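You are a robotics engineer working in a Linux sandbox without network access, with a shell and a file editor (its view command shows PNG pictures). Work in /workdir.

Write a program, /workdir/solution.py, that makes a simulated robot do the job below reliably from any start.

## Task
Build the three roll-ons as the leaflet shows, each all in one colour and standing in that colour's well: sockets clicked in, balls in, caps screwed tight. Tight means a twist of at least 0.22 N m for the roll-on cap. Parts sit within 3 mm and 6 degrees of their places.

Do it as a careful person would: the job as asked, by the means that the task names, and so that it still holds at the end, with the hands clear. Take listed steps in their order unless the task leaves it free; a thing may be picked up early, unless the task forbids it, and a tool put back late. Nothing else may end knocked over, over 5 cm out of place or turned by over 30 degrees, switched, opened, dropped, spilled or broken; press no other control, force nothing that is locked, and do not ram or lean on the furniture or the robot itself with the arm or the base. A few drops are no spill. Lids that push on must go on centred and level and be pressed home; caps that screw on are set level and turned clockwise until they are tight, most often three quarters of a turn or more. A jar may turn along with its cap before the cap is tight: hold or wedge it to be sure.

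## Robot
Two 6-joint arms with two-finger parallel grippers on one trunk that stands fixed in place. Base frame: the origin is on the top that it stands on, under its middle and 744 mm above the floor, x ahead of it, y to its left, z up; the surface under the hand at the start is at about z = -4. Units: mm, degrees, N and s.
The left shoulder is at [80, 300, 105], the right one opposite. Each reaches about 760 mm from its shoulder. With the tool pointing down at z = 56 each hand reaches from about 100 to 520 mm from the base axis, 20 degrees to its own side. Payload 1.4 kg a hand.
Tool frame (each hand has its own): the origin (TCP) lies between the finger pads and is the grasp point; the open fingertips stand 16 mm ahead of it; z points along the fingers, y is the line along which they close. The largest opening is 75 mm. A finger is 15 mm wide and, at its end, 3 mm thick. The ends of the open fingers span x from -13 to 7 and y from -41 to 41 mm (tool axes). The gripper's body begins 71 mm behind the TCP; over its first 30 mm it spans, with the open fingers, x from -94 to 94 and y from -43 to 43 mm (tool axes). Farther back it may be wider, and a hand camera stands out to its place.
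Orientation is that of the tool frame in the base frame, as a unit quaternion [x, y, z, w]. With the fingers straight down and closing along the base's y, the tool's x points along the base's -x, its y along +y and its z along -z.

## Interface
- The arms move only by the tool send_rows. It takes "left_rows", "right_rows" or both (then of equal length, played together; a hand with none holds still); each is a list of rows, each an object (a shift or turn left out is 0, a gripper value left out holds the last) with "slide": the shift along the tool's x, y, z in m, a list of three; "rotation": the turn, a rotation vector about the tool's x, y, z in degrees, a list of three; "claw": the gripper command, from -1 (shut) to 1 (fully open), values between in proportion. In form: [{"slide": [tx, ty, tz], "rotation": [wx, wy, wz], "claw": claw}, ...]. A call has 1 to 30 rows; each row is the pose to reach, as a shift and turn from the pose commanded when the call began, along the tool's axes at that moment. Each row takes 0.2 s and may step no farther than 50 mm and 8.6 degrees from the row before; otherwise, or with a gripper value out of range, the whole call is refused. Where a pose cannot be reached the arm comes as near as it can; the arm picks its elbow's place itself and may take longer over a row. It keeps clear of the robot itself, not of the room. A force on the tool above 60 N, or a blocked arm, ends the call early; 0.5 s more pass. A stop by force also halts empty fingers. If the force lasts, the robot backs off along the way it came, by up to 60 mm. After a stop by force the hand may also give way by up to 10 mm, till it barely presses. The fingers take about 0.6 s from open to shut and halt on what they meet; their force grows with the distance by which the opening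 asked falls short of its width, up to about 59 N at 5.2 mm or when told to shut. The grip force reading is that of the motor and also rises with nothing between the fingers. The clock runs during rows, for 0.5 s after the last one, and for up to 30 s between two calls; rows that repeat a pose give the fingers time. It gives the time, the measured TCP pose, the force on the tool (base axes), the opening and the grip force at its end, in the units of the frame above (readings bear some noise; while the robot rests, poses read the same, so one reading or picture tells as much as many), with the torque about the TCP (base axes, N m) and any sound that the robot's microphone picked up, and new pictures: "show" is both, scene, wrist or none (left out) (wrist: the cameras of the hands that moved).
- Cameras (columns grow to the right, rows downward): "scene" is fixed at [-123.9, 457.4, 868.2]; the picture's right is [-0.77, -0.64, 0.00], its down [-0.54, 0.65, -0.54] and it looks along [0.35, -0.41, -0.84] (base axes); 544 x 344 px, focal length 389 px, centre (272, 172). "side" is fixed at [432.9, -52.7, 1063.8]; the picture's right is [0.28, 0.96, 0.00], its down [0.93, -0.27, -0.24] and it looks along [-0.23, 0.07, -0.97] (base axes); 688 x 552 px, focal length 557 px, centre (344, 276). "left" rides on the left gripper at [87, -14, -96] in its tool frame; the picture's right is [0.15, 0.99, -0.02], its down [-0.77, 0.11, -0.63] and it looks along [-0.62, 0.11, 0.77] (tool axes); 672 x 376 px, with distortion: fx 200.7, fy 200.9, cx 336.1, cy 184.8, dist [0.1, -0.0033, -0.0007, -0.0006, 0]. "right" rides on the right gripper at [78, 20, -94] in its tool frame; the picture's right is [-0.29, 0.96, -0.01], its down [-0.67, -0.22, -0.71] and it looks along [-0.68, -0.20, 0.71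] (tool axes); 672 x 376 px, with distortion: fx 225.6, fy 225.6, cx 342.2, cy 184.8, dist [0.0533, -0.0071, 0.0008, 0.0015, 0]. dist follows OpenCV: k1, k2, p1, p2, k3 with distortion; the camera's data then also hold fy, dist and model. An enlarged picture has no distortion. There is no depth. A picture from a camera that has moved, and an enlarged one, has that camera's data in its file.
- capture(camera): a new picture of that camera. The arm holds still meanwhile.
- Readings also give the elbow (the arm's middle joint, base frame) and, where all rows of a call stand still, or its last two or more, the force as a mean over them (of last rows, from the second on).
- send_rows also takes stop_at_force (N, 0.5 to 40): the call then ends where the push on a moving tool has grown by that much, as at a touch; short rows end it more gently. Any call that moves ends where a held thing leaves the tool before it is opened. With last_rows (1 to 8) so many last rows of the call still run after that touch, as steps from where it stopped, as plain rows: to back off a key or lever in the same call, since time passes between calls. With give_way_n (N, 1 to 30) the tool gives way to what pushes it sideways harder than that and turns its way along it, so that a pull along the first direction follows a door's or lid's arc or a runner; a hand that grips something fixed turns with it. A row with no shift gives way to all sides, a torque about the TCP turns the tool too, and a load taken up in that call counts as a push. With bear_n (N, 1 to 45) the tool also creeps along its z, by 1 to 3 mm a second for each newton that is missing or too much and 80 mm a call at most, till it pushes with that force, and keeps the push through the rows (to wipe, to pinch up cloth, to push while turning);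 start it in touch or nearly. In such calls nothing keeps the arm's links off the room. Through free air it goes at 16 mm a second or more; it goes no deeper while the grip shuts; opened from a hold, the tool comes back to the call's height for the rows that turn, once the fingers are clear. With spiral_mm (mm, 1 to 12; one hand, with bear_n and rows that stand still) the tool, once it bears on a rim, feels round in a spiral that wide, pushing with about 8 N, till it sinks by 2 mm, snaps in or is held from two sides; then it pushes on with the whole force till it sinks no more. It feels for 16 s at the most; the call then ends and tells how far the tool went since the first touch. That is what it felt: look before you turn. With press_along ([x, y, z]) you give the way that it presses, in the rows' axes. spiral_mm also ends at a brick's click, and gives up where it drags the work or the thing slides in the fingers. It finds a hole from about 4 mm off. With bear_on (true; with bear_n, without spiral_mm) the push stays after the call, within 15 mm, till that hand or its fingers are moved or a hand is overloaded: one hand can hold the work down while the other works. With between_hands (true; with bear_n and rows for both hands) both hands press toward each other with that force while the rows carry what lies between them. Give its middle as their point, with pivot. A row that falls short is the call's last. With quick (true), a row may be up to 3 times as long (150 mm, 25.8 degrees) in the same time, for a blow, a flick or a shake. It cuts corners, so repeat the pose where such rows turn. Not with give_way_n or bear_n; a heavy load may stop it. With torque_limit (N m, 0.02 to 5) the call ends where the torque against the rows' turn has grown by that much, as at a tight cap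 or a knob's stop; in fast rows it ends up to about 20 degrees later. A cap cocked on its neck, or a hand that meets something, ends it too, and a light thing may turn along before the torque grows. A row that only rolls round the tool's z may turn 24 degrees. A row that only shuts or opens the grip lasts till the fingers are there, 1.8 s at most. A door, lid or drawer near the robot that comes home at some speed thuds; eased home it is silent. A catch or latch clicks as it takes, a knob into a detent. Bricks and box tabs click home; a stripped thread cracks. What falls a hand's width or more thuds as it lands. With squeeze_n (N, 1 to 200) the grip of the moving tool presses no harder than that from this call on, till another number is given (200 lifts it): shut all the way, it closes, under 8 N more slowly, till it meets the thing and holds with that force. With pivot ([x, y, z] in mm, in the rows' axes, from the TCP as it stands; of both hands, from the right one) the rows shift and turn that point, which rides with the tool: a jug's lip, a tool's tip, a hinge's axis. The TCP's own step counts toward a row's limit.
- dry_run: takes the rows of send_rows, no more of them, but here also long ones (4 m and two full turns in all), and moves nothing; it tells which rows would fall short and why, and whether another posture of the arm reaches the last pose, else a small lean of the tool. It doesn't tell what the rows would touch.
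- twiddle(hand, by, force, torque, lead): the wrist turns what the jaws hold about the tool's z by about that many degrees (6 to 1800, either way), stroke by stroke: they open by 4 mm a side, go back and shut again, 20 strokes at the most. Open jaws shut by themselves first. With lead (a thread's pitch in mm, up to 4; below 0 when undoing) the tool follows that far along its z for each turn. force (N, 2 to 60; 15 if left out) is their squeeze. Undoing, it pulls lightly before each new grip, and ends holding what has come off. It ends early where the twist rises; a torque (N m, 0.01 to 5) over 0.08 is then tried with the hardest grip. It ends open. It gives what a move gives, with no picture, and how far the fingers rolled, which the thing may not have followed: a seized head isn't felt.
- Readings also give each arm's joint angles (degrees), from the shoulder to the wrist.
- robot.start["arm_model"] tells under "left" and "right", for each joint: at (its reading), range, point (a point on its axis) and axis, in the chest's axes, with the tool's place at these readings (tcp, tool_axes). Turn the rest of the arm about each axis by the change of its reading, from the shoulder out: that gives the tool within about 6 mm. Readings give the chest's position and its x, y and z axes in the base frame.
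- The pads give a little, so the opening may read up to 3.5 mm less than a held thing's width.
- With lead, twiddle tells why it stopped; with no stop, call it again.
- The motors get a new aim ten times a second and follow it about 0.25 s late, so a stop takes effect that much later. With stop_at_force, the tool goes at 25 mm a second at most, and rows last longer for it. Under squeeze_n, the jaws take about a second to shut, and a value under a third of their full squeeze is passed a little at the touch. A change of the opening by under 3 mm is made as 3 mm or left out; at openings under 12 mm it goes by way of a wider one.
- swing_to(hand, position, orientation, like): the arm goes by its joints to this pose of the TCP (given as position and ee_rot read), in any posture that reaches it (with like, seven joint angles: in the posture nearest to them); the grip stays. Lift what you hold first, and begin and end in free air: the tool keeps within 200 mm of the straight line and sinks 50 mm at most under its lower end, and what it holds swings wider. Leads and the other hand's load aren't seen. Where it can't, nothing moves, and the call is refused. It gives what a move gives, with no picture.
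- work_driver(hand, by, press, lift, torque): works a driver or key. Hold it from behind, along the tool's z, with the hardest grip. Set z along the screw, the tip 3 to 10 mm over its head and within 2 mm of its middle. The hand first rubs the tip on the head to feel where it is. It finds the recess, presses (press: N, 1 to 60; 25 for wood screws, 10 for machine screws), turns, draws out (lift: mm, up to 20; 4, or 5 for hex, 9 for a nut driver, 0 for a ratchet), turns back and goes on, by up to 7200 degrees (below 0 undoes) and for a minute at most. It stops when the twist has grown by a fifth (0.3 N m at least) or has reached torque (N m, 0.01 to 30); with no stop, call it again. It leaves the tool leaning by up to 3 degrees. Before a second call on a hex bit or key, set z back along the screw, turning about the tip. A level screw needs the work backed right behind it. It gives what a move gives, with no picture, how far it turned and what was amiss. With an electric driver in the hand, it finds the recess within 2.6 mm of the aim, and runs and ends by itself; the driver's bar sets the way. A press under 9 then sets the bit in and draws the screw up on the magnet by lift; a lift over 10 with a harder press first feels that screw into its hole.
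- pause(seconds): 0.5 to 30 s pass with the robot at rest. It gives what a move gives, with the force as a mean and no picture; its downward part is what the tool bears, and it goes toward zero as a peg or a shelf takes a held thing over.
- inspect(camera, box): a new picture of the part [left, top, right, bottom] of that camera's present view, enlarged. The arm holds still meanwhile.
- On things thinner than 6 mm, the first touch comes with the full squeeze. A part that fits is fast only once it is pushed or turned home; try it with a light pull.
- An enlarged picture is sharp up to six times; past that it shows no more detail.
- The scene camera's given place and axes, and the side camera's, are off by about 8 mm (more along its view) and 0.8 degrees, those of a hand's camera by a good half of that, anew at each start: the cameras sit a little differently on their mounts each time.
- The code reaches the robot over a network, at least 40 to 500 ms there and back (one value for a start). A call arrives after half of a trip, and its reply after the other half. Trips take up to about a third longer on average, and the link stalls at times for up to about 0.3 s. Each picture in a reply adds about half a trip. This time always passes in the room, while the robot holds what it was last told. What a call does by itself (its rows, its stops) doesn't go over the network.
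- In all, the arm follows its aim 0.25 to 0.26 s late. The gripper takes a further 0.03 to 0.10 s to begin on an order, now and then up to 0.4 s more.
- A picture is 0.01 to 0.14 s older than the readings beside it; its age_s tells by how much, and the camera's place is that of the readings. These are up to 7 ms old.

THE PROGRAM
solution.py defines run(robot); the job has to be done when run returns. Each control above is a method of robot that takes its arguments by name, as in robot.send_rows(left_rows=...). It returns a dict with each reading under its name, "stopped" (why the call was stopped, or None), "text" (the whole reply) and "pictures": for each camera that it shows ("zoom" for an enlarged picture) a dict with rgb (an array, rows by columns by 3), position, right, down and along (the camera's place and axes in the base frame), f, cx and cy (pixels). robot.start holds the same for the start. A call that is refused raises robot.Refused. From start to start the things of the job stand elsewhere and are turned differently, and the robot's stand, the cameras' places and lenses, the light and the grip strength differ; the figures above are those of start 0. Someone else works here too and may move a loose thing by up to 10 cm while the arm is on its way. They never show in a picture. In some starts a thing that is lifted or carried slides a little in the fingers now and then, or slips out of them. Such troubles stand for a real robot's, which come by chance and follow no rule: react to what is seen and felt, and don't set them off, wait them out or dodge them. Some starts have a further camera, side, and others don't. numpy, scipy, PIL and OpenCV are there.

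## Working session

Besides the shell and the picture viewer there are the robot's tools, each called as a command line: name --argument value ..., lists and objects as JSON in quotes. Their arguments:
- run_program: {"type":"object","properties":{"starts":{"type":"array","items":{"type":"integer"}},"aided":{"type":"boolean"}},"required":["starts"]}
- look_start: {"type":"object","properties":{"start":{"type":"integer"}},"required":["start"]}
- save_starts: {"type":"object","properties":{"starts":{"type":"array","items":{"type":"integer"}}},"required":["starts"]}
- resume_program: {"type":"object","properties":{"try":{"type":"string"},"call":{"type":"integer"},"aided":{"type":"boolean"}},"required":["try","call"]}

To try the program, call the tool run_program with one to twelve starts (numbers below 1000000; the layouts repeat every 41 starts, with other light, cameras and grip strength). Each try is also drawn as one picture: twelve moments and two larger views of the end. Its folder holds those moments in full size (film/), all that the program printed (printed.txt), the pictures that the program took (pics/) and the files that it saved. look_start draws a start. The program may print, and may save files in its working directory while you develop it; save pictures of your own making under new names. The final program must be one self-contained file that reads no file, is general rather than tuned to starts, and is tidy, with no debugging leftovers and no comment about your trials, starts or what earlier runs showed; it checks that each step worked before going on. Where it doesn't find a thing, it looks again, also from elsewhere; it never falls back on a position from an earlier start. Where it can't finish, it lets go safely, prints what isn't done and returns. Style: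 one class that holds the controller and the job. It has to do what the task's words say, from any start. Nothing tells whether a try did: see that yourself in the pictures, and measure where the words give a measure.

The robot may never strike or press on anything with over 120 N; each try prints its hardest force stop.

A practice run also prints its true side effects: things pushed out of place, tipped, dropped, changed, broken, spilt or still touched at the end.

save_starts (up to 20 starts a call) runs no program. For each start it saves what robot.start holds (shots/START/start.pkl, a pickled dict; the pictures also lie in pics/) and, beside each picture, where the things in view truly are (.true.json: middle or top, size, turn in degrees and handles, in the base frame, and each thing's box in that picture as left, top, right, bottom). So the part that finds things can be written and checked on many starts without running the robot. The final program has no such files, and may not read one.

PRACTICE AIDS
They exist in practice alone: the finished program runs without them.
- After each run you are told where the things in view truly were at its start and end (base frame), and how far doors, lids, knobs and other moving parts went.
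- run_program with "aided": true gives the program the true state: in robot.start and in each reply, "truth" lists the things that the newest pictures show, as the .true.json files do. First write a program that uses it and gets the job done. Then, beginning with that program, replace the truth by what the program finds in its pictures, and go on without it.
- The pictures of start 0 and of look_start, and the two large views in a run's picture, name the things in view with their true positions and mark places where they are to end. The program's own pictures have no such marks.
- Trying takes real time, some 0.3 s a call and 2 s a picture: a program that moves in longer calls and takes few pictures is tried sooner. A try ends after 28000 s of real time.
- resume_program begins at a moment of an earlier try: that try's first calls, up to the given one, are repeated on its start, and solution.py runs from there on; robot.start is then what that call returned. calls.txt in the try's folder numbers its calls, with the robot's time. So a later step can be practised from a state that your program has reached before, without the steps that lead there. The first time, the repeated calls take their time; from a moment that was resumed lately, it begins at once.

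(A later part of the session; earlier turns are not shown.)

```bash
cd /workdir && cat src/c_see.py
```

```text
    # ---- Seeing ----

    @staticmethod
    def make_view(picture):
        """A picture with its lens, its colours balanced, and how much of each colour it shows."""
        axes = np.transpose([picture["right"], picture["down"], picture["along"]])
        lens = np.array([[picture["f"], 0, picture["cx"] - 0.5],
                         [0, picture.get("fy", picture["f"]), picture["cy"] - 0.5], [0, 0, 1]])
        image = cv2.GaussianBlur(np.float32(picture["rgb"]), (0, 0), 0.7)
        some = image.reshape(-1, 3)[::11] + 1
        grey = np.vstack([some[some.min(1) > 0.68 * some.max(1)], np.ones(3)])
        image /= np.median(grey / grey.mean(1, keepdims=True), 0)
        red, green, blue = cv2.split(image)
        light = np.maximum(np.maximum(red, green), blue)
        tones = {"pink": red - green - np.maximum(green - blue, 0),
                 "green": green - np.maximum(red, blue),
                 "blue": 0.85 * (blue - red - 2 * np.maximum(green - 0.75 * blue, 0))}
        tones = {colour: tone / (light + 12) for colour, tone in tones.items()}
        return Record(pose=pose(Rotation.from_matrix(axes).as_matrix(), picture["position"]),
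                      lens=lens, warp=np.array(picture.get("dist", np.zeros(5)), float),
                      focal=picture["f"], image=image, light=light, tones=tones,
                      plain=np.max(list(tones.values()), 0) < 0.17,
                      corner=np.array(light.shape[::-1]) - 1)

    @staticmethod
    def project(view, points):
        """The pixels of points given in the camera's frame."""
        flat = np.clip(points[:, :2] / np.maximum(points[:, 2:], 1), -20, 20)
        (k1, k2, p1, p2, _), (x, y) = view.warp, np.clip(flat, -2, 2).T
        r2 = np.minimum(x * x + y * y, 4)
        flat = flat * (1 + k1 * r2 + k2 * r2 * r2)[:, None] + np.c_[
            2 * p1 * x * y + p2 * (r2 + 2 * x * x), p1 * (r2 + 2 * y * y) + 2 * p2 * x * y]
        return flat @ view.lens[:2, :2] + view.lens[:2, 2]

    def sample(self, view, layer, points):
        column, row = np.clip(self.project(view, points).round(), 0, view.corner).astype(int).T
        return layer[row, column]

    @staticmethod
    def rays(view, pixels):
        flat = cv2.undistortPointsIter(np.float64(pixels).reshape(-1, 1, 2), view.lens, view.warp,
                                       None, None, (cv2.TERM_CRITERIA_COUNT, 20, 0))[:, 0]
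        return unit(np.c_[flat, np.ones(len(flat))])

    @staticmethod
    def in_sight(view, pixels):
        """Which pixels lie in the picture and not on a gripper."""
        column, row = np.clip(pixels.round(), 0, view.corner).astype(int).T
        return ((pixels > 4) & (pixels < view.corner - 4)).all(1) & ~view.hidden[row, column]

    def photograph(self, arm, subjects):
        """A view from a hand's camera, enlarged on the given parts if there are any."""
        box = None
        if subjects:
            cube = np.vstack([np.eye(3), -np.eye(3)]) * 42
            points = np.vstack([self.middle(p) + cube for p in subjects])
            pixels = self.project(arm.view, carry(inv(self.camera(arm)[0]), points))
            box = np.clip([pixels.min(0), pixels.max(0)], 0, arm.view.corner).astype(int)
        if box is not None and 20 < (box[1] - box[0]).min() and (
                box[1] - box[0] < 0.85 * arm.view.corner).all():
            picture = self.robot.inspect(camera=arm.name, box=box.ravel().tolist())
            view = self.make_view(picture["pictures"]["zoom"])
        else:
            view = self.make_view(self.robot.capture(camera=arm.name)["pictures"][arm.name])
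        view.pose = self.camera(arm)[0]
        hands = np.zeros(view.light.shape, np.uint8)
        for hand in self.arms:
            for block in carry(inv(view.pose) @ self.where(hand), hand_blocks(hand.opening)):
                if block[:, 2].min() > 0:
                    hull = cv2.convexHull(np.int32(self.project(view, block)))
                    cv2.fillConvexPoly(hands, hull, 1)
        view.hands = cv2.distanceTransform(1 - hands, cv2.DIST_L2, 3) < view.focal * 0.03
        dark = np.uint8(view.hands & view.plain & (view.light < 75))
        view.hidden = cv2.dilate(dark, np.ones((7, 7))) > 0
        return view

    def render(self, scene, rays):
        """For each ray, the index of the scene's part that it meets in its colour (-1: in
        another colour, -2: none). A scene lists (part, pose in the camera's frame)."""
        nearest, which = np.full(len(rays), np.inf), np.full(len(rays), -2)
        for index, (part, frame) in enumerate(scene):
            middle = carry(frame, UP * HEIGHT[part.kind] * self.size / 2)
            near = np.flatnonzero(middle @ middle - (rays @ middle) ** 2 < 46 ** 2)
            if len(near):
                far, coloured = first_hit(SHAPES[part.kind], inv(frame)[:3, 3] / self.size,
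                                          rays[near] @ frame[:3, :3])
                closer = far < nearest[near]
                nearest[near[closer]] = far[closer]
                which[near[closer]] = np.where(coloured[closer], index, -1)
        return which

    def trace(self, view, scene, index, reach):
        """Seeks a part's edges within reach of where the scene has them. Gives the outline's
        points in the part's frame, the planes through the camera in which they were found, and
        how many points should show."""
        part, frame = scene[index]
        eye = inv(frame)[:3, 3]
        pixel = norm(eye) / view.focal
        own, tangent, outward = outline(SHAPES[part.kind], eye / self.size, max(1.5, 1.5 * pixel))
        points = carry(frame, own * self.size)
        normal = unit(np.cross(points, tangent @ frame[:3, :3].T))
        normal *= np.sign((normal * (outward @ frame[:3, :3].T)).sum(1))[:, None]
        pixels = self.project(view, points)
        keep = (points[:, 2] > 0.45 * norm(points, axis=1)) & self.in_sight(view, pixels)
        if keep.sum() >= 5:
            rays = np.vstack([points[keep] + off * normal[keep] for off in (-0.4, 0.4, 2)])
            met = self.render(scene, unit(rays)).reshape(3, -1)
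            alike = np.array([p.colour == part.colour for p, _ in scene] + [False, False])
            keep[keep] = (met[0] == index) & ~alike[met[1]] & ~alike[met[2]]
        if keep.sum() < 5:
            return Record(part=part, points=np.zeros((0, 3)), planes=np.zeros((0, 3)), due=0,
                          pixel=pixel)
        own, points, normal, pixels = own[keep], points[keep], normal[keep], pixels[keep]
        along = unit(self.project(view, points + 0.1 * unit(np.cross(points, normal))) - pixels)
        across = along[:, ::-1] * (1, -1)
        span = np.ceil(max(2.5, reach / pixel))
        steps = np.arange(-span - 4, span + 4.1, 0.5)
        grid = np.float32(pixels[:, None] + steps[:, None] * across[:, None])
        colours = cv2.remap(view.image, grid, None, cv2.INTER_LINEAR, None, cv2.BORDER_REPLICATE)
        if part.colour == "white":
            level = np.log(colours + 10)
            drop = np.minimum(np.abs(level[:, 4:-12] - level[:, 12:-4]).max(2), 1)
            drop -= 2.5 * np.abs(level[:, :-16] - level[:, 3:-13]).max(2)
            merged = 0
        else:
            tone = np.clip(cv2.remap(view.tones[part.colour], grid, None, cv2.INTER_LINEAR, None,
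                                     cv2.BORDER_REPLICATE), 0, 0.4)
            drop, merged = tone[:, 3:-13] - tone[:, 13:-3], (tone.min(1) > 0.2).sum()
        drop = drop * (1 - 0.4 * (steps[8:-8] / (span + 1)) ** 2)
        best, found = drop.argmax(1), drop.max(1) > 0.12
        window = colours[np.arange(len(best))[:, None], best[:, None] + np.arange(17)]
        contrast = window[:, 1:4].mean(1) - window[:, -4:-1].mean(1)
        slope = -np.diff((window * contrast[:, None]).sum(2))
        slope = np.maximum(slope - 0.35 * slope.max(1, keepdims=True), 0) + 1e-9
        off = steps[best] + 0.25 + 0.5 * (slope @ np.arange(16)) / slope.sum(1)
        edge = pixels + off[:, None] * across
        found &= self.in_sight(view, edge)
        planes = unit(np.cross(self.rays(view, edge + along), self.rays(view, edge)))
        return Record(part=part, points=own[found], planes=planes[found],
                      due=len(own) - 0.5 * merged, pixel=pixel, far=norm(eye))

    def match(self, view, scene, members, reach, tilt=3 * DEG):
        """Moves the scene's parts with the given indices, as one, onto their edges."""
        scene = list(scene)
        first, frame = scene[members[0]]
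        centre = carry(frame, UP * HEIGHT[first.kind] * self.size / 2)
        prior = np.diag(1 / np.square([max(reach, 5)] * 3 + [tilt] * 3))
        motion = np.zeros(6)
        for reach in [reach] + list(np.geomspace(reach, 1.5, int(2 * np.log(reach)) + 1)):
            traces = [self.trace(view, scene, index, reach) for index in members]
            planes, due = np.vstack([t.planes for t in traces]), sum(t.due for t in traces)
            if len(planes) < 12:
                return Record(quality=0.0, due=due)
            noise = max(0.3 * reach, 0.6 * traces[0].pixel)
            for _ in range(4):
                points = np.vstack([carry(scene[index][1], t.points * self.size)
                                    for index, t in zip(members, traces)])
                errors, slopes = (v * norm(centre) for v in misses(points, planes))
                rows = np.c_[slopes, np.cross(points - centre, slopes)]
                weighed = rows.T / (noise + errors ** 2 / (2 * noise)) ** 2 * 40 / len(errors)
                cover = inv(weighed @ rows + prior)
                step = -cover @ (weighed @ errors + prior @ motion)
                move = pose(turn(step[3:]), centre + step[:3]) @ pose(place=-centre)
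                motion, centre = motion + step, centre + step[:3]
                for index in members:
                    scene[index] = scene[index][0], move @ scene[index][1]
        quality = (np.abs(errors) < 0.35 + 0.5 * traces[0].pixel).sum() / due
        return Record(quality=quality, due=due, traces=traces, shift=motion[:3], centre=centre,
                      cover=cover[:3, :3], scene=scene)

    def fill(self, view, scene, members):
        """The largest share in sight of any of some parts, and how much is in their colour."""
        share = shown = right = 0
        for index in members:
            part, frame = scene[index]
            spots = np.random.default_rng(0).uniform((-1, -1, 0), (1, 1, 1), (300, 3))
            spots *= np.array([RADIUS[part.kind]] * 2 + [HEIGHT[part.kind]]) * self.size
            rays = unit(carry(frame, spots))
            whole = (self.render([scene[index]], rays) == 0).sum()
            rays = rays[(self.render(scene, rays) == index) & (rays[:, 2] > 0.45)]
            pixels = self.project(view, rays * 100)
            column, row = pixels[self.in_sight(view, pixels)].round().astype(int).T
            mask = view.plain if part.colour == "white" else view.tones[part.colour] > 0.14
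            shown, right = shown + len(row), right + mask[row, column].sum()
            share = max(share, len(row) / max(whole, 1))
        return share, right / max(shown, 1)

    def is_hollow(self, view, part, frame):
        """Whether the top of a part is darker in its middle than on its rim."""
        lights = []
        for radius in (9, 18.8):
            ring = revolve((radius, HEIGHT[part.kind]), np.arange(24) * np.pi / 12) * self.size
            lights.append(np.median(self.sample(view, view.light, carry(frame, ring))))
        return lights[0] < 0.88 * lights[1]

    def ball_scores(self, view, pixels, far):
        """How much brighter a ball at each pixel and distance would be than what is round it."""
        even = np.log(cv2.morphologyEx(view.image.min(2), cv2.MORPH_OPEN, np.ones((5, 5))) + 10)
        rays = self.rays(view, pixels)
        first = unit(np.cross(rays, (0, 1, 0)))
        steps = []
        for angle in np.arange(12) * np.pi / 6:
            arm = (np.cos(angle) * first + np.sin(angle) * np.cross(rays, first)) * RADIUS["ball"]
            inner, outer = (self.sample(view, even, rays * far[:, None] + arm * self.size * share)
                            for share in (0.6, 1.3))
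            steps.append(inner - outer)
        return np.sort(steps, 0)[1:7].mean(0)

    def spots(self, view, colour):
        """Pixels in the middle of patches that may be parts of a colour, the likeliest first."""
        rows, columns = np.mgrid[:view.corner[1] + 1:3, :view.corner[0] + 1:3]
        pixels = np.c_[columns.ravel(), rows.ravel()]
        fall = np.minimum(self.rays(view, pixels) @ view.pose[2, :3], -1e-3)
        far = (self.table + 22 - view.pose[2, 3]) / fall
        if colour == "white":
            scores = self.ball_scores(view, pixels, far) - 0.12
        else:
            mask = np.uint8(view.tones[colour] > 0.17)
            mask = cv2.morphologyEx(mask, cv2.MORPH_OPEN, np.ones((2, 2)))
            borders = cv2.findContours(mask, cv2.RETR_EXTERNAL, cv2.CHAIN_APPROX_SIMPLE)[0]
            cv2.drawContours(mask, borders, -1, 1, -1)
            widths = cv2.distanceTransform(np.pad(mask, 1), cv2.DIST_L2, 5)[1:-1:3, 1:-1:3]
            scores = widths.ravel() * far / view.focal - 6
        scores = np.float32(scores * (far < 520)).reshape(rows.shape)
        peaks = np.flatnonzero((scores > 0) & (scores >= cv2.dilate(scores, np.ones((7, 7)))))
        return pixels[peaks[np.argsort(-scores.ravel()[peaks])]]

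    def scene(self, view, parts):
        return [(part, inv(view.pose) @ self.where(part)) for part in parts]

    def identify(self, view, known, pixel, choices):
        """The best match, if any is good, of one of some parts, standing at a pixel."""
        ray = view.pose[:3, :3] @ self.rays(view, pixel)[0]
        slack = 9 + 350 * np.sqrt(self.cover[self.size_at, self.size_at]) + 2 * view.doubt
        best = None
        for part in choices:
            was, part.on = part.on, "table"
            stack = [(p, inv(self.where(part)) @ self.where(p)) for p in self.stack(part)]
            part.on = was
            top = max(frame[2, 3] + HEIGHT[p.kind] * self.size for p, frame in stack)
            floor = self.table + (part.kind != "well") * TRAY_FLOOR
            members = list(range(len(stack)))
            for share in (0.8, 0.3) if top > 55 else (0.5 if part.kind == "ball" else 0.7,):
                place = view.pose[:3, 3] + ray * (floor + share * top - view.pose[2, 3]) / ray[2]
                foot = inv(view.pose) @ pose(place=np.r_[place[:2], floor])
                fit = self.match(view, [(p, foot @ f) for p, f in stack] + known, members, 14)
                if fit.quality < (best.quality if best else 0.7) or fit.due < 30:
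                    continue
                fit.part, fit.frame = part, view.pose @ fit.scene[0][1]
                shown, right = self.fill(view, fit.scene, members)
                if (part.kind in ("bottle", "socket", "cap")
                        and self.is_hollow(view, *fit.scene[0]) == (part.kind == "cap")):
                    continue
                if (abs(fit.frame[2, 3] - floor) < slack and right > 0.85
                        and shown > 0.6 and fit.frame[2, 2] > np.cos(13 * DEG)):
                    best = fit
        return best

    def discover(self, view, missing):
        """Looks for the missing parts in those patches of colour that nothing else explains."""
        traces = []
        for colour in sorted({part.colour for part in missing}):
            for pixel in self.spots(view, colour)[:10]:
                choices = list({p.kind: p for p in missing[::-1]
                                if p.colour == colour and not p.seen}.values())
                gone = [p for lost in missing if not lost.seen for p in self.stack(lost)]
                known = self.scene(view, [p for p in self.placed() if p not in gone])
                around = pixel + view.focal / 70 * np.array([(0, 0), (1, 1), (1, -1), (-1, 1), (-1, -1)])
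                alike = [entry for entry in known if entry[0].colour == colour]
                if not choices or (self.render(alike, self.rays(view, around)) > -2).any():
                    continue
                fit = self.identify(view, known, pixel, choices)
                if fit is None or any(norm((view.pose @ f - fit.frame)[:3, 3]) < 25
                                      for _, f in known):
                    continue
                self.put(fit.part, "table", pose(place=fit.frame[:3, 3]), (30, 30, 30), 5)
                fit.part.first_eye = view.pose[:3, 3]
                for part in self.stack(fit.part):
                    part.seen = True
                traces += fit.traces
        return traces

    @staticmethod
    def is_found(part):
        """A part counts as found once it has been seen from two places."""
        return part.on is not None and part.first_eye is None

    def confirm(self, part):
        """Takes a part as found, and as standing upright on the table or on a tray."""
        part.first_eye, at = None, part.at[2]
        floor = 0 if part.kind == "well" else TRAY_FLOOR
        error = abs(self.state[at] - floor)
        noise = 0.4 if error ** 2 < 9 * (self.cover[at, at] + 0.16) else 2 * error
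        self.pin(part.at[2:5], [noise, 0.2 * DEG, 0.2 * DEG], (floor, 0, 0))

    def groups(self, placed):
        """The indices of the placed parts, in lists of those that are known to move as one."""
        groups = []
        for index, part in enumerate(placed):
            if part.on not in self.parts or self.cover[part.at[:3], part.at[:3]].sum() > 2:
                groups.append([])
            groups[-1].append(index)
        return groups

    def spread(self, arm, part, point):
        """The covariance of a point of a part (or of the table), in a hand camera's frame."""
        camera, moves = self.camera(arm)
        moves = (self.frame(part) if part else self.seat("well", "table"))[1] - moves
        rows = camera[:3, :3].T @ (moves[:3] + np.cross(moves[3:].T, point).T)
        return rows @ self.cover @ rows.T

    def absorb(self, arm, prior, traces, widths):
        """Fits the unknowns to traced edges, ever less tolerant of stray ones."""
        cover = self.cover
        traces = [t for t in traces if len(t.points)]
        for width in widths if traces else ():
            camera, camera_moves = self.camera(arm)
            all_rows, all_errors = [], []
            for t in traces:
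                frame, moves = self.frame(t.part)
                points = carry(frame, t.points * self.size)
                errors, slopes = misses(points - camera[:3, 3], t.planes @ camera[:3, :3].T)
                rows = np.c_[slopes, np.cross(points, slopes)] @ (moves - camera_moves)
                rows[:, self.size_at] += (t.points @ frame[:3, :3].T * slopes).sum(1)
                noise = (0.07 + 0.25 * t.pixel) / t.far * (2 if t.part.kind == "ball" else 1)
                weight = min(1, 25 / len(errors)) ** 0.5 / noise / (1 + (errors / noise / width) ** 2)
                all_rows.append(rows * weight[:, None])
                all_errors.append(errors * weight)
            self.state, cover = self.weigh(prior, np.vstack(all_rows), np.concatenate(all_errors))
        return cover

    def find_wall(self, arm, view):
        """Sets the wall beside an arm as far out as the speckled table top has been seen."""
        grey = np.uint8(np.clip(view.image.mean(2), 0, 255))
        rough = cv2.blur(np.abs(np.log((grey + 25.0) / (cv2.medianBlur(grey, 9) + 25.0))), (9, 9))
        mask = cv2.erode(np.uint8((rough > 0.025) & view.plain & ~view.hands), np.ones((13, 13)))
        for border in cv2.findContours(mask, cv2.RETR_EXTERNAL, cv2.CHAIN_APPROX_NONE)[0]:
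            if cv2.contourArea(border) > 600:
                arm.speckles.append((arm.q, self.rays(view, border[::6])))
        seen = [[(x, arm.side * 360, 0) for x in (60, 480)]]
        for q, rays in arm.speckles:
            camera = self.camera(arm, q)[0]
            rays = rays @ camera[:3, :3].T
            far = (self.table - camera[2, 3]) / np.minimum(rays[:, 2], -1e-3)
            points = camera[:3, 3] + rays * far[:, None]
            seen.append(points[(far < 650) & (points[:, 0] < 620)])
        normals = unit(np.array([(slope, arm.side, 0) for slope in np.linspace(-0.17, 0.17, 35)]))
        limits = (np.vstack(seen) @ normals.T).max(0)
        best = np.argmin((limits - 370 * normals[:, 0]) / np.abs(normals[:, 1]))
        arm.wall = np.r_[normals[best], limits[best]]

    def look(self, arm, *subjects):
        """Takes a picture and learns from it. Afterwards part.seen tells what it showed."""
        self.forget(arm.rest_at, [0.6] * 3 + [0.15 * DEG] * 3)
        view = self.photograph(arm, subjects)
        ahead = carry(view.pose, (0, -80, 250))
        view.doubt = np.sqrt(view.pose[2, :3] @ self.spread(arm, None, ahead) @ view.pose[2, :3])
        placed = self.placed()
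        scene, traces = self.scene(view, placed), []
        missing = sorted((p for p in self.parts if not self.is_found(p)), key=lambda p: bool(p.on))
        for part in self.parts:
            part.seen = False
        for members in sorted(self.groups(placed), key=lambda g: norm(scene[g[0]][1][:3, 3])):
            root = placed[members[0]]
            shown = self.fill(view, scene, members)[0]
            if shown < 0.15 or norm(self.middle(root) - view.pose[:3, 3]) > 480:
                continue
            spread = self.spread(arm, root, self.middle(root))
            reach = np.clip(2 * np.sqrt(np.trace(spread)), 5, 25)
            fit = self.match(view, scene, members, reach, (10 if root.on is arm else 3) * DEG)
            if fit.quality > 0.6 and fit.due > 20 and self.fill(view, fit.scene, members)[1] > 0.8:
                if fit.shift @ inv(spread + fit.cover + 0.1 * np.eye(3)) @ fit.shift > 14:
                    if shown < 0.55:
                        continue
                    self.doubt(root.at[:2 if root.on == "table" else 3], norm(fit.shift))
                scene = fit.scene
                traces += fit.traces
                for index in members:
                    placed[index].seen = True
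            elif shown > 0.55 and root.on == "table":
                missing.insert(0, root)
                if root.first_eye is not None:
                    root.on = None
        prior = self.state.copy()
        self.absorb(arm, prior, traces, (300, 100, 20, 6))
        view.pose = self.camera(arm)[0]
        before = self.state.copy()
        traces += self.discover(view, missing)
        prior = np.where(self.state == before, prior, self.state)
        self.absorb(arm, prior, traces, (300, 100, 20, 6))
        view.pose = self.camera(arm)[0]
        scene = self.scene(view, self.placed())
        traces = [self.trace(view, scene, index, 1.5) for index, (p, _) in enumerate(scene) if p.seen]
        self.cover = self.absorb(arm, prior, traces, (4, 3))
        for part in self.parts:
            if part.seen and not self.is_found(part) and norm(
                    part.first_eye - view.pose[:3, 3]) > 40:
                self.confirm(part)
        if not subjects:
            self.find_wall(arm, view)
        view.pose, view.traces = self.camera(arm)[0], traces
        return view
```

```bash
cd /workdir && sed -n 1,300p src/d_job.py
```

```text
    # ---- Finding the things ----

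    def other(self, arm):
        return self.arms[arm is self.arms[0]]

    def survey(self):
        """Finds all parts, and calibrates each arm by viewing them in different postures."""
        for arm in self.arms:
            self.anchor(arm)
            self.travel(arm, self.lookout(arm, 0, 190), 75)
        for arm in self.arms:
            for bearing, distance, lean, roll in ((0, 190, 0, 0), (0, 300, 0, 0), (-10, 270, 0, -65),
                                                  (-42, 300, 0, 0), (-35, 300, 0, 70),
                                                  (-25, 260, 25, 45), (-42, 290, 28, 0)):
                self.travel(arm, self.lookout(arm, arm.side * bearing * DEG, distance, lean * DEG,
                                              arm.side * roll * DEG, 125 if lean else 150))
                self.look(arm)
            self.park(arm)
        self.search(self.parts)

    def visit(self, point, beyond):
        """Looks at a point with the nearer arm's hand held some way beyond it."""
        arm = min(self.arms, key=lambda arm: norm(point - arm.points[0]))
        distance = np.clip(norm((point - arm.points[0])[:2]) + beyond, 150, 410)
        self.park(self.other(arm))
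        self.travel(arm, self.lookout(arm, self.bearing(arm, point), distance))
        self.look(arm)

    def search(self, parts, near=None):
        """Looks about, first near a place, till the given parts are found."""
        posts = [np.array([x, y, self.table]) for y in (450, 250, 60, -100, -280, -450)
                 for x in (200, 320, 440)]
        if near is not None:
            posts = [near] + sorted(posts, key=lambda post: norm(post - near))
        for post in [None] + posts:
            if post is not None:
                self.visit(post, -30)
            for part in parts:
                for beyond in (20, -40, 60):
                    if part.on and not self.is_found(part):
                        self.visit(self.middle(part), beyond)
            if all(map(self.is_found, parts)):
                return
        raise RuntimeError("not found: " + ", ".join(
            f"{p.colour} {p.kind}" for p in parts if not self.is_found(p)))

    def lose(self, part):
        part.last_place, part.on, part.home = self.middle(part), None, False

    # ---- Planning ----

    def hand_points(self, arm, opening, load=None):
        """Points on the gripper, its camera and its load, in the tool frame."""
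        mix = np.array([[1, 0], [0.5, 0.5], [0, 1]])
        points = [(np.kron(np.kron(mix[:2], mix), mix) @ hand_blocks(opening)).reshape(-1, 3),
                  carry(arm.mount, [(x, y, z) for x in (-14, 14) for y in (-14, 14)
                                    for z in (-24, 2)])]
        for part in self.stack(load) if load else ():
            local = inv(self.where(arm)) @ self.where(part)
            points += [carry(local, revolve(corner[:2] * self.size, np.arange(12) * np.pi / 6))
                       for corner in SHAPES[part.kind]]
        return np.vstack(points)

    def obstacles(self, *skipped):
        """A function that gives the least room between some points and the things around."""
        parts = [p for p in self.placed("table") if p not in skipped]
        middles = np.array([self.middle(p) for p in parts])[:, None]
        axes = np.array([self.where(p)[:3, 2] for p in parts])[:, None]
        radii, halves = self.size * np.array(
            [(54 if p.kind == "well" else RADIUS[p.kind], HEIGHT[p.kind] / 2) for p in parts]).T

        def room(points):
            off = points - middles
            along = (off * axes).sum(2)
            side = np.sqrt(np.maximum((off * off).sum(2) - along ** 2, 0)) - radii[:, None]
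            over = np.abs(along) - halves[:, None]
            gap = np.where((side > 0) & (over > 0), np.hypot(side, over), np.maximum(side, over))
            return min(gap.min(), points[:, 2].min() - self.table - TRAY_FLOOR)
        return room

    def headroom(self, arm, q):
        """The room between an arm and the wall or the leaflet, which leans back behind the parts."""
        middles = np.array([self.middle(p) for p in self.placed() if p.on == "table"])
        foot = middles[np.abs(middles[:, 1] - middles[:, 1].mean()) < 220, 0].max() + 60
        normal = np.array([np.cos(25 * DEG), 0, -np.sin(25 * DEG)])
        leaflet = np.r_[normal, normal @ (max(foot, self.where(arm, q)[0, 3] + 70), 0, self.table)]
        return min(self.gap_to(arm.wall, arm, q) - 5, self.gap_to(leaflet, arm, q))

    def grip_on(self, kind, lean, roll):
        """The tool's pose that grips a part, in the part's frame."""
        attitude = turn(UP * roll) @ turn((0, np.pi - lean, 0))
        fit = FITS[kind]
        return pose(attitude, UP * fit.grip * self.size - attitude @ (-1, 0, fit.ahead))

    def grasp_pose(self, arm, kind, frame, lean, roll):
        """The tool's pose that grips a part standing at a frame."""
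        height = UP * FITS[kind].grip * self.size
        foot = carry(frame, height) - height
        return pose(turn(UP * self.bearing(arm, foot)), foot) @ self.grip_on(kind, lean, roll)

    def width(self, part):
        return 2 * RADIUS[part.kind] * self.size

    def best_roll(self, arm, part, frame, lean, rise, room, push=0, sweep=0):
        """The (merit, roll) of the best grip on a part at a frame. From there the tool must be
        able to rise, to push down and to turn clockwise by a sweep."""
        body, merits = self.hand_points(arm, self.width(part) + 16), np.full(len(ROLLS), -np.inf)
        for index, roll in enumerate(ROLLS):
            tool = self.grasp_pose(arm, part.kind, frame, lean, roll)
            low, high = (self.solve(arm, raised(tool, height), 3 * DEG, 1) for height in (0, rise))
            if low is None or high is None:
                continue
            aim = low + self.push(arm, low, frame[:3, 3], -UP * push)
            gap = min(self.headroom(arm, low),
                      *(room(carry(raised(tool, height), body)) for height in (0, 12, 30)))
            ease = min(self.leeway(arm, aim) / DEG, 15) / 5 + min(high[2] / DEG, 55) / 8
            if gap > 0 and self.leeway(arm, aim) > DEG:
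                merits[index] = min(gap, 8) + min(gap, 16) + ease - 2 * abs(roll)
        count = int(round(sweep / (ROLLS[0] - ROLLS[1]))) + 1
        return max((merits[first:first + count].min(), ROLLS[first])
                   for first in range(len(ROLLS) - count + 1))

    def best_setting(self, arm, part, colour, lean, loose):
        """The (merit, roll) for setting a part in its place, loosely or to drive it home."""
        fit, kind, there = FITS[part.kind], part.kind, self.where(self.part("well", colour))
        while kind != "well":
            there, kind = raised(there, FITS[kind].seat * self.size), FITS[kind].on
        room = self.obstacles(part, *self.stack(self.part("bottle", colour)))
        return self.best_roll(arm, part, there, lean, (fit.mouth - fit.seat) * self.size + 6, room,
                              *(() if loose else (fit.push, fit.sweep)))

    def plan(self, part, target):
        """Chooses the arm and the grip for a part. Where that grip cannot also drive it home,
        the part is to be set loosely and taken anew."""
        room = self.obstacles(part, *self.stack(self.part("bottle", target.colour)) * (part.on is target))
        ways = [True] if part.threaded else [False]
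        if FITS[part.kind].push and part.on is not target:
            ways.append(True)
        best = Record(merit=-np.inf)
        for loose, lean, arm in product(ways, np.arange(0, 65, 8) * DEG, self.arms):
            merit = -7 * lean - 12 * lean ** 2 - 12 * loose
            if merit + 2 * BEST_MERIT > best.merit:
                merit += self.best_setting(arm, part, target.colour, lean, loose)[0]
            for first in np.array([0, 15, 30, 45]) * DEG if part.kind == "ball" else (lean,):
                if merit + BEST_MERIT - 7 * first > best.merit:
                    taking, roll = self.best_roll(arm, part, self.where(part), first, 30, room)
                    if merit + taking - 7 * first > best.merit:
                        best = Record(merit=merit + taking - 7 * first, arm=arm, take=(first, roll),
                                      lean=lean, loose=loose, target=target)
        if best.merit == -np.inf:
            raise RuntimeError("no arm reaches both places")
        return best

    def meeting(self, arm, bottle):
        """Where one hand best offers a roll-on to the other, and that one's grip on the bottle."""
        helper, side = self.other(arm), arm.side
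        axis = turn(UP * side * 30 * DEG) @ (0, side * np.cos(18 * DEG), np.sin(18 * DEG))
        across = unit(np.cross(axis, UP))
        hold = pose(turn(UP * -side * 45 * DEG) @ turn((0, -70 * DEG, 0)), UP * 24 * self.size)
        grips = [(arm, self.grip_on("cap", 0, roll * DEG)) for roll in (-75, 0, 75)]
        grips += [(arm, inv(self.where(bottle)) @ self.where(arm)),
                  (helper, hold), (helper, backed(hold, 60))]
        best = -np.inf, None
        for y in range(-160, 161, 20):
            frame = pose(np.c_[np.cross(across, axis), across, axis], (360, y, self.table + 235))
            qs = [(hand, self.solve(hand, frame @ grip, rounds=1)) for hand, grip in grips]
            if all(q is not None for _, q in qs):
                merit = min(min(self.leeway(hand, q) / DEG, 160 - q[2] / DEG,
                                self.gap_to(hand.wall, hand, q) / 2) for hand, q in qs)
                if merit > best[0]:
                    best = merit, frame
        if best[1] is None:
            raise RuntimeError("the hands cannot meet")
        return best[1], hold

    def ball_press(self, ball):
        """The arm and the tool's pose in which the fingertips best straddle a ball's top."""
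        centre, room = self.middle(ball), self.obstacles(ball, ball.on)
        arms = sorted(self.arms, key=lambda arm: norm(centre - arm.points[0]))
        for lean, arm, roll in product(np.arange(0, 41, 4) * DEG, arms, (90 * DEG, -90 * DEG)):
            tool = backed(pose(self.attitude(arm, centre, lean, 0) @ turn(UP * roll), centre),
                          16 + 13 * self.size)
            low, high = self.solve(arm, tool), self.solve(arm, raised(tool, 8))
            if (low is not None and high is not None and self.headroom(arm, low) > 0
                    and room(carry(tool, self.hand_points(arm, 22))) > 8
                    and self.leeway(arm, low + self.push(arm, low, centre, -UP * 45)) > DEG):
                return arm, tool
        raise RuntimeError("no arm can press on it")

    # ---- Handling ----

    def close_on(self, arm, part, goal):
        """Brings the open fingers round a part, to the pose that goal() gives, and shuts them."""
        expected = self.middle(part)
        self.follow(arm, self.line(arm, goal()))
        self.check_place(arm, part, expected, *self.stack(part.on if part.threaded else part))
        self.settle(arm, goal(), 1.3)
        if norm((goal() - self.where(arm))[:3, 3]) > 4:
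            raise RuntimeError("the fingers did not get round it")
        local = inv(self.where(arm)) @ self.where(part)
        self.grip(arm, 0, squeeze_n=FITS[part.kind].squeeze)
        if not -6 < arm.opening - self.width(part) < 3:
            raise RuntimeError("the grip missed it")
        local[1, 3] -= carry(local, UP * FITS[part.kind].grip * self.size)[1]
        return self.where(arm) @ local

    def check_place(self, arm, part, expected, *subjects):
        """Looks, and makes sure that a part is still where it was expected."""
        self.look(arm, *subjects)
        if not part.seen:
            self.follow(arm, self.line(arm, backed(self.where(arm), 25)))
            self.look(arm)
            if not part.seen:
                self.miss(part)
        if norm(self.middle(part) - expected) > 9:
            raise RuntimeError("something has been moved")

    def miss(self, part):
        """Gives up the place of an unseen part, or that of the lowest unseen part under it."""
        while part.on in self.parts and not part.on.seen:
            part = part.on
        if part.on not in self.arms:
            self.lose(part)
        raise RuntimeError(f"the {part.colour} {part.kind} is not to be seen")

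    def check_hold(self, arm):
        if arm.opening < self.width(self.held(arm)) - 9:
            raise RuntimeError("it slipped out")

    def take(self, part):
        """Grips a part as planned and lifts it."""
        def grasp():
            return self.grasp_pose(arm, part.kind, self.where(part), *part.plan.take)
        arm, clear = part.plan.arm, (HEIGHT[part.kind] - FITS[part.kind].grip) * self.size + 28
        self.park(self.other(arm))
        self.travel(arm, self.solve_near(arm, raised(grasp(), clear)), self.width(part) + 18)
        self.check_place(arm, part, self.middle(part))
        self.settle(arm, raised(grasp(), clear - 4), 3.5, 2)
        frame = self.close_on(arm, part, grasp)
        if part.on == "table":
            self.vacant.append((part.kind, self.where(part)))
        self.put(part, arm, frame, (1.5, 1.5, 1.5), 3)
        if part.threaded:
            self.lift_roll_on(arm, part)
        else:
            self.follow(arm, self.line(arm, raised(self.where(arm), 25)))
            self.check_hold(arm)
            self.look(arm, part)

    def fitting_pose(self, arm, part, target, height, attitude):
        """The tool's pose, in about an attitude, that has its part a height over its seat."""
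        local = inv(self.where(arm)) @ self.where(part)
        seat, point = self.seat(part.kind, target)[0], UP * RADIUS["ball"] * self.size
        if part.kind != "ball":
            attitude = turn_between(attitude @ local[:3, 2], UP) @ attitude
        return pose(attitude, seat[:3, 3] + point + UP * height - attitude @ carry(local, point))

    def offset(self, part, target):
        """Where a part's foot is from its seat, in the seat's axes, and its tilt."""
        frame = inv(self.seat(part.kind, target)[0]) @ self.where(part)
        if part.kind == "ball":
            centre = UP * RADIUS["ball"] * self.size
            return carry(frame, centre) - centre, 0.0
        return frame[:3, 3], np.arccos(min(frame[2, 2], 1))

    def line_up(self, arm, part, target):
        """Brings the held part just over the part that takes it. Gives the tool's attitude."""
        fit, well, handle = FITS[part.kind], self.part("well", target.colour), self.stack(part)[-1]
        mouth, expected = (fit.mouth - fit.seat) * self.size, self.middle(well)
        merit, roll = self.best_setting(arm, handle, well.colour, handle.plan.lean,
                                        handle.plan.loose or handle.threaded)
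        if merit == -np.inf:
            self.put_back(arm)
            raise RuntimeError("its place is out of reach in this grip")
        attitude = self.attitude(arm, expected, handle.plan.lean, roll)
        self.park(self.other(arm))
        self.travel(arm, self.solve_near(arm, self.fitting_pose(arm, part, target, mouth + 16, attitude)))
        self.doubt(part.at, (1.5, 0.2, 1.5, DEG, 3 * DEG, DEG))
        for attempt in range(6):
            self.check_hold(arm)
            self.check_place(arm, well, expected, *self.stack(part), *self.stack(well))
            off, tilt = self.offset(part, target)
            if attempt and norm(off[:2]) < fit.within + 0.15 * (attempt - 1) and tilt < 1.5 * DEG:
                break
            goal = self.fitting_pose(arm, part, target, mouth + 4, attitude)
            self.follow(arm, self.line(arm, goal))
            self.settle(arm, goal, fit.within)
        return attitude

    def push(self, arm, q, point, force):
        """The joint offsets by which the tool exerts a force at a point."""
        tool, axes, points = self.forward(arm, q + self.state[arm.joints_at[0]])
        error = self.where(arm, q) @ inv(tool)
        axes, points = axes @ error[:3, :3].T, carry(error, points)
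        return np.cross(axes, point - points) @ force / 1000 / STIFFNESS

    def bear(self, arm, q, point, forces):
        """Aims at the joint angles q and presses down at a point, ever harder, till it snaps."""
        self.heard = ""
        for force in forces:
```

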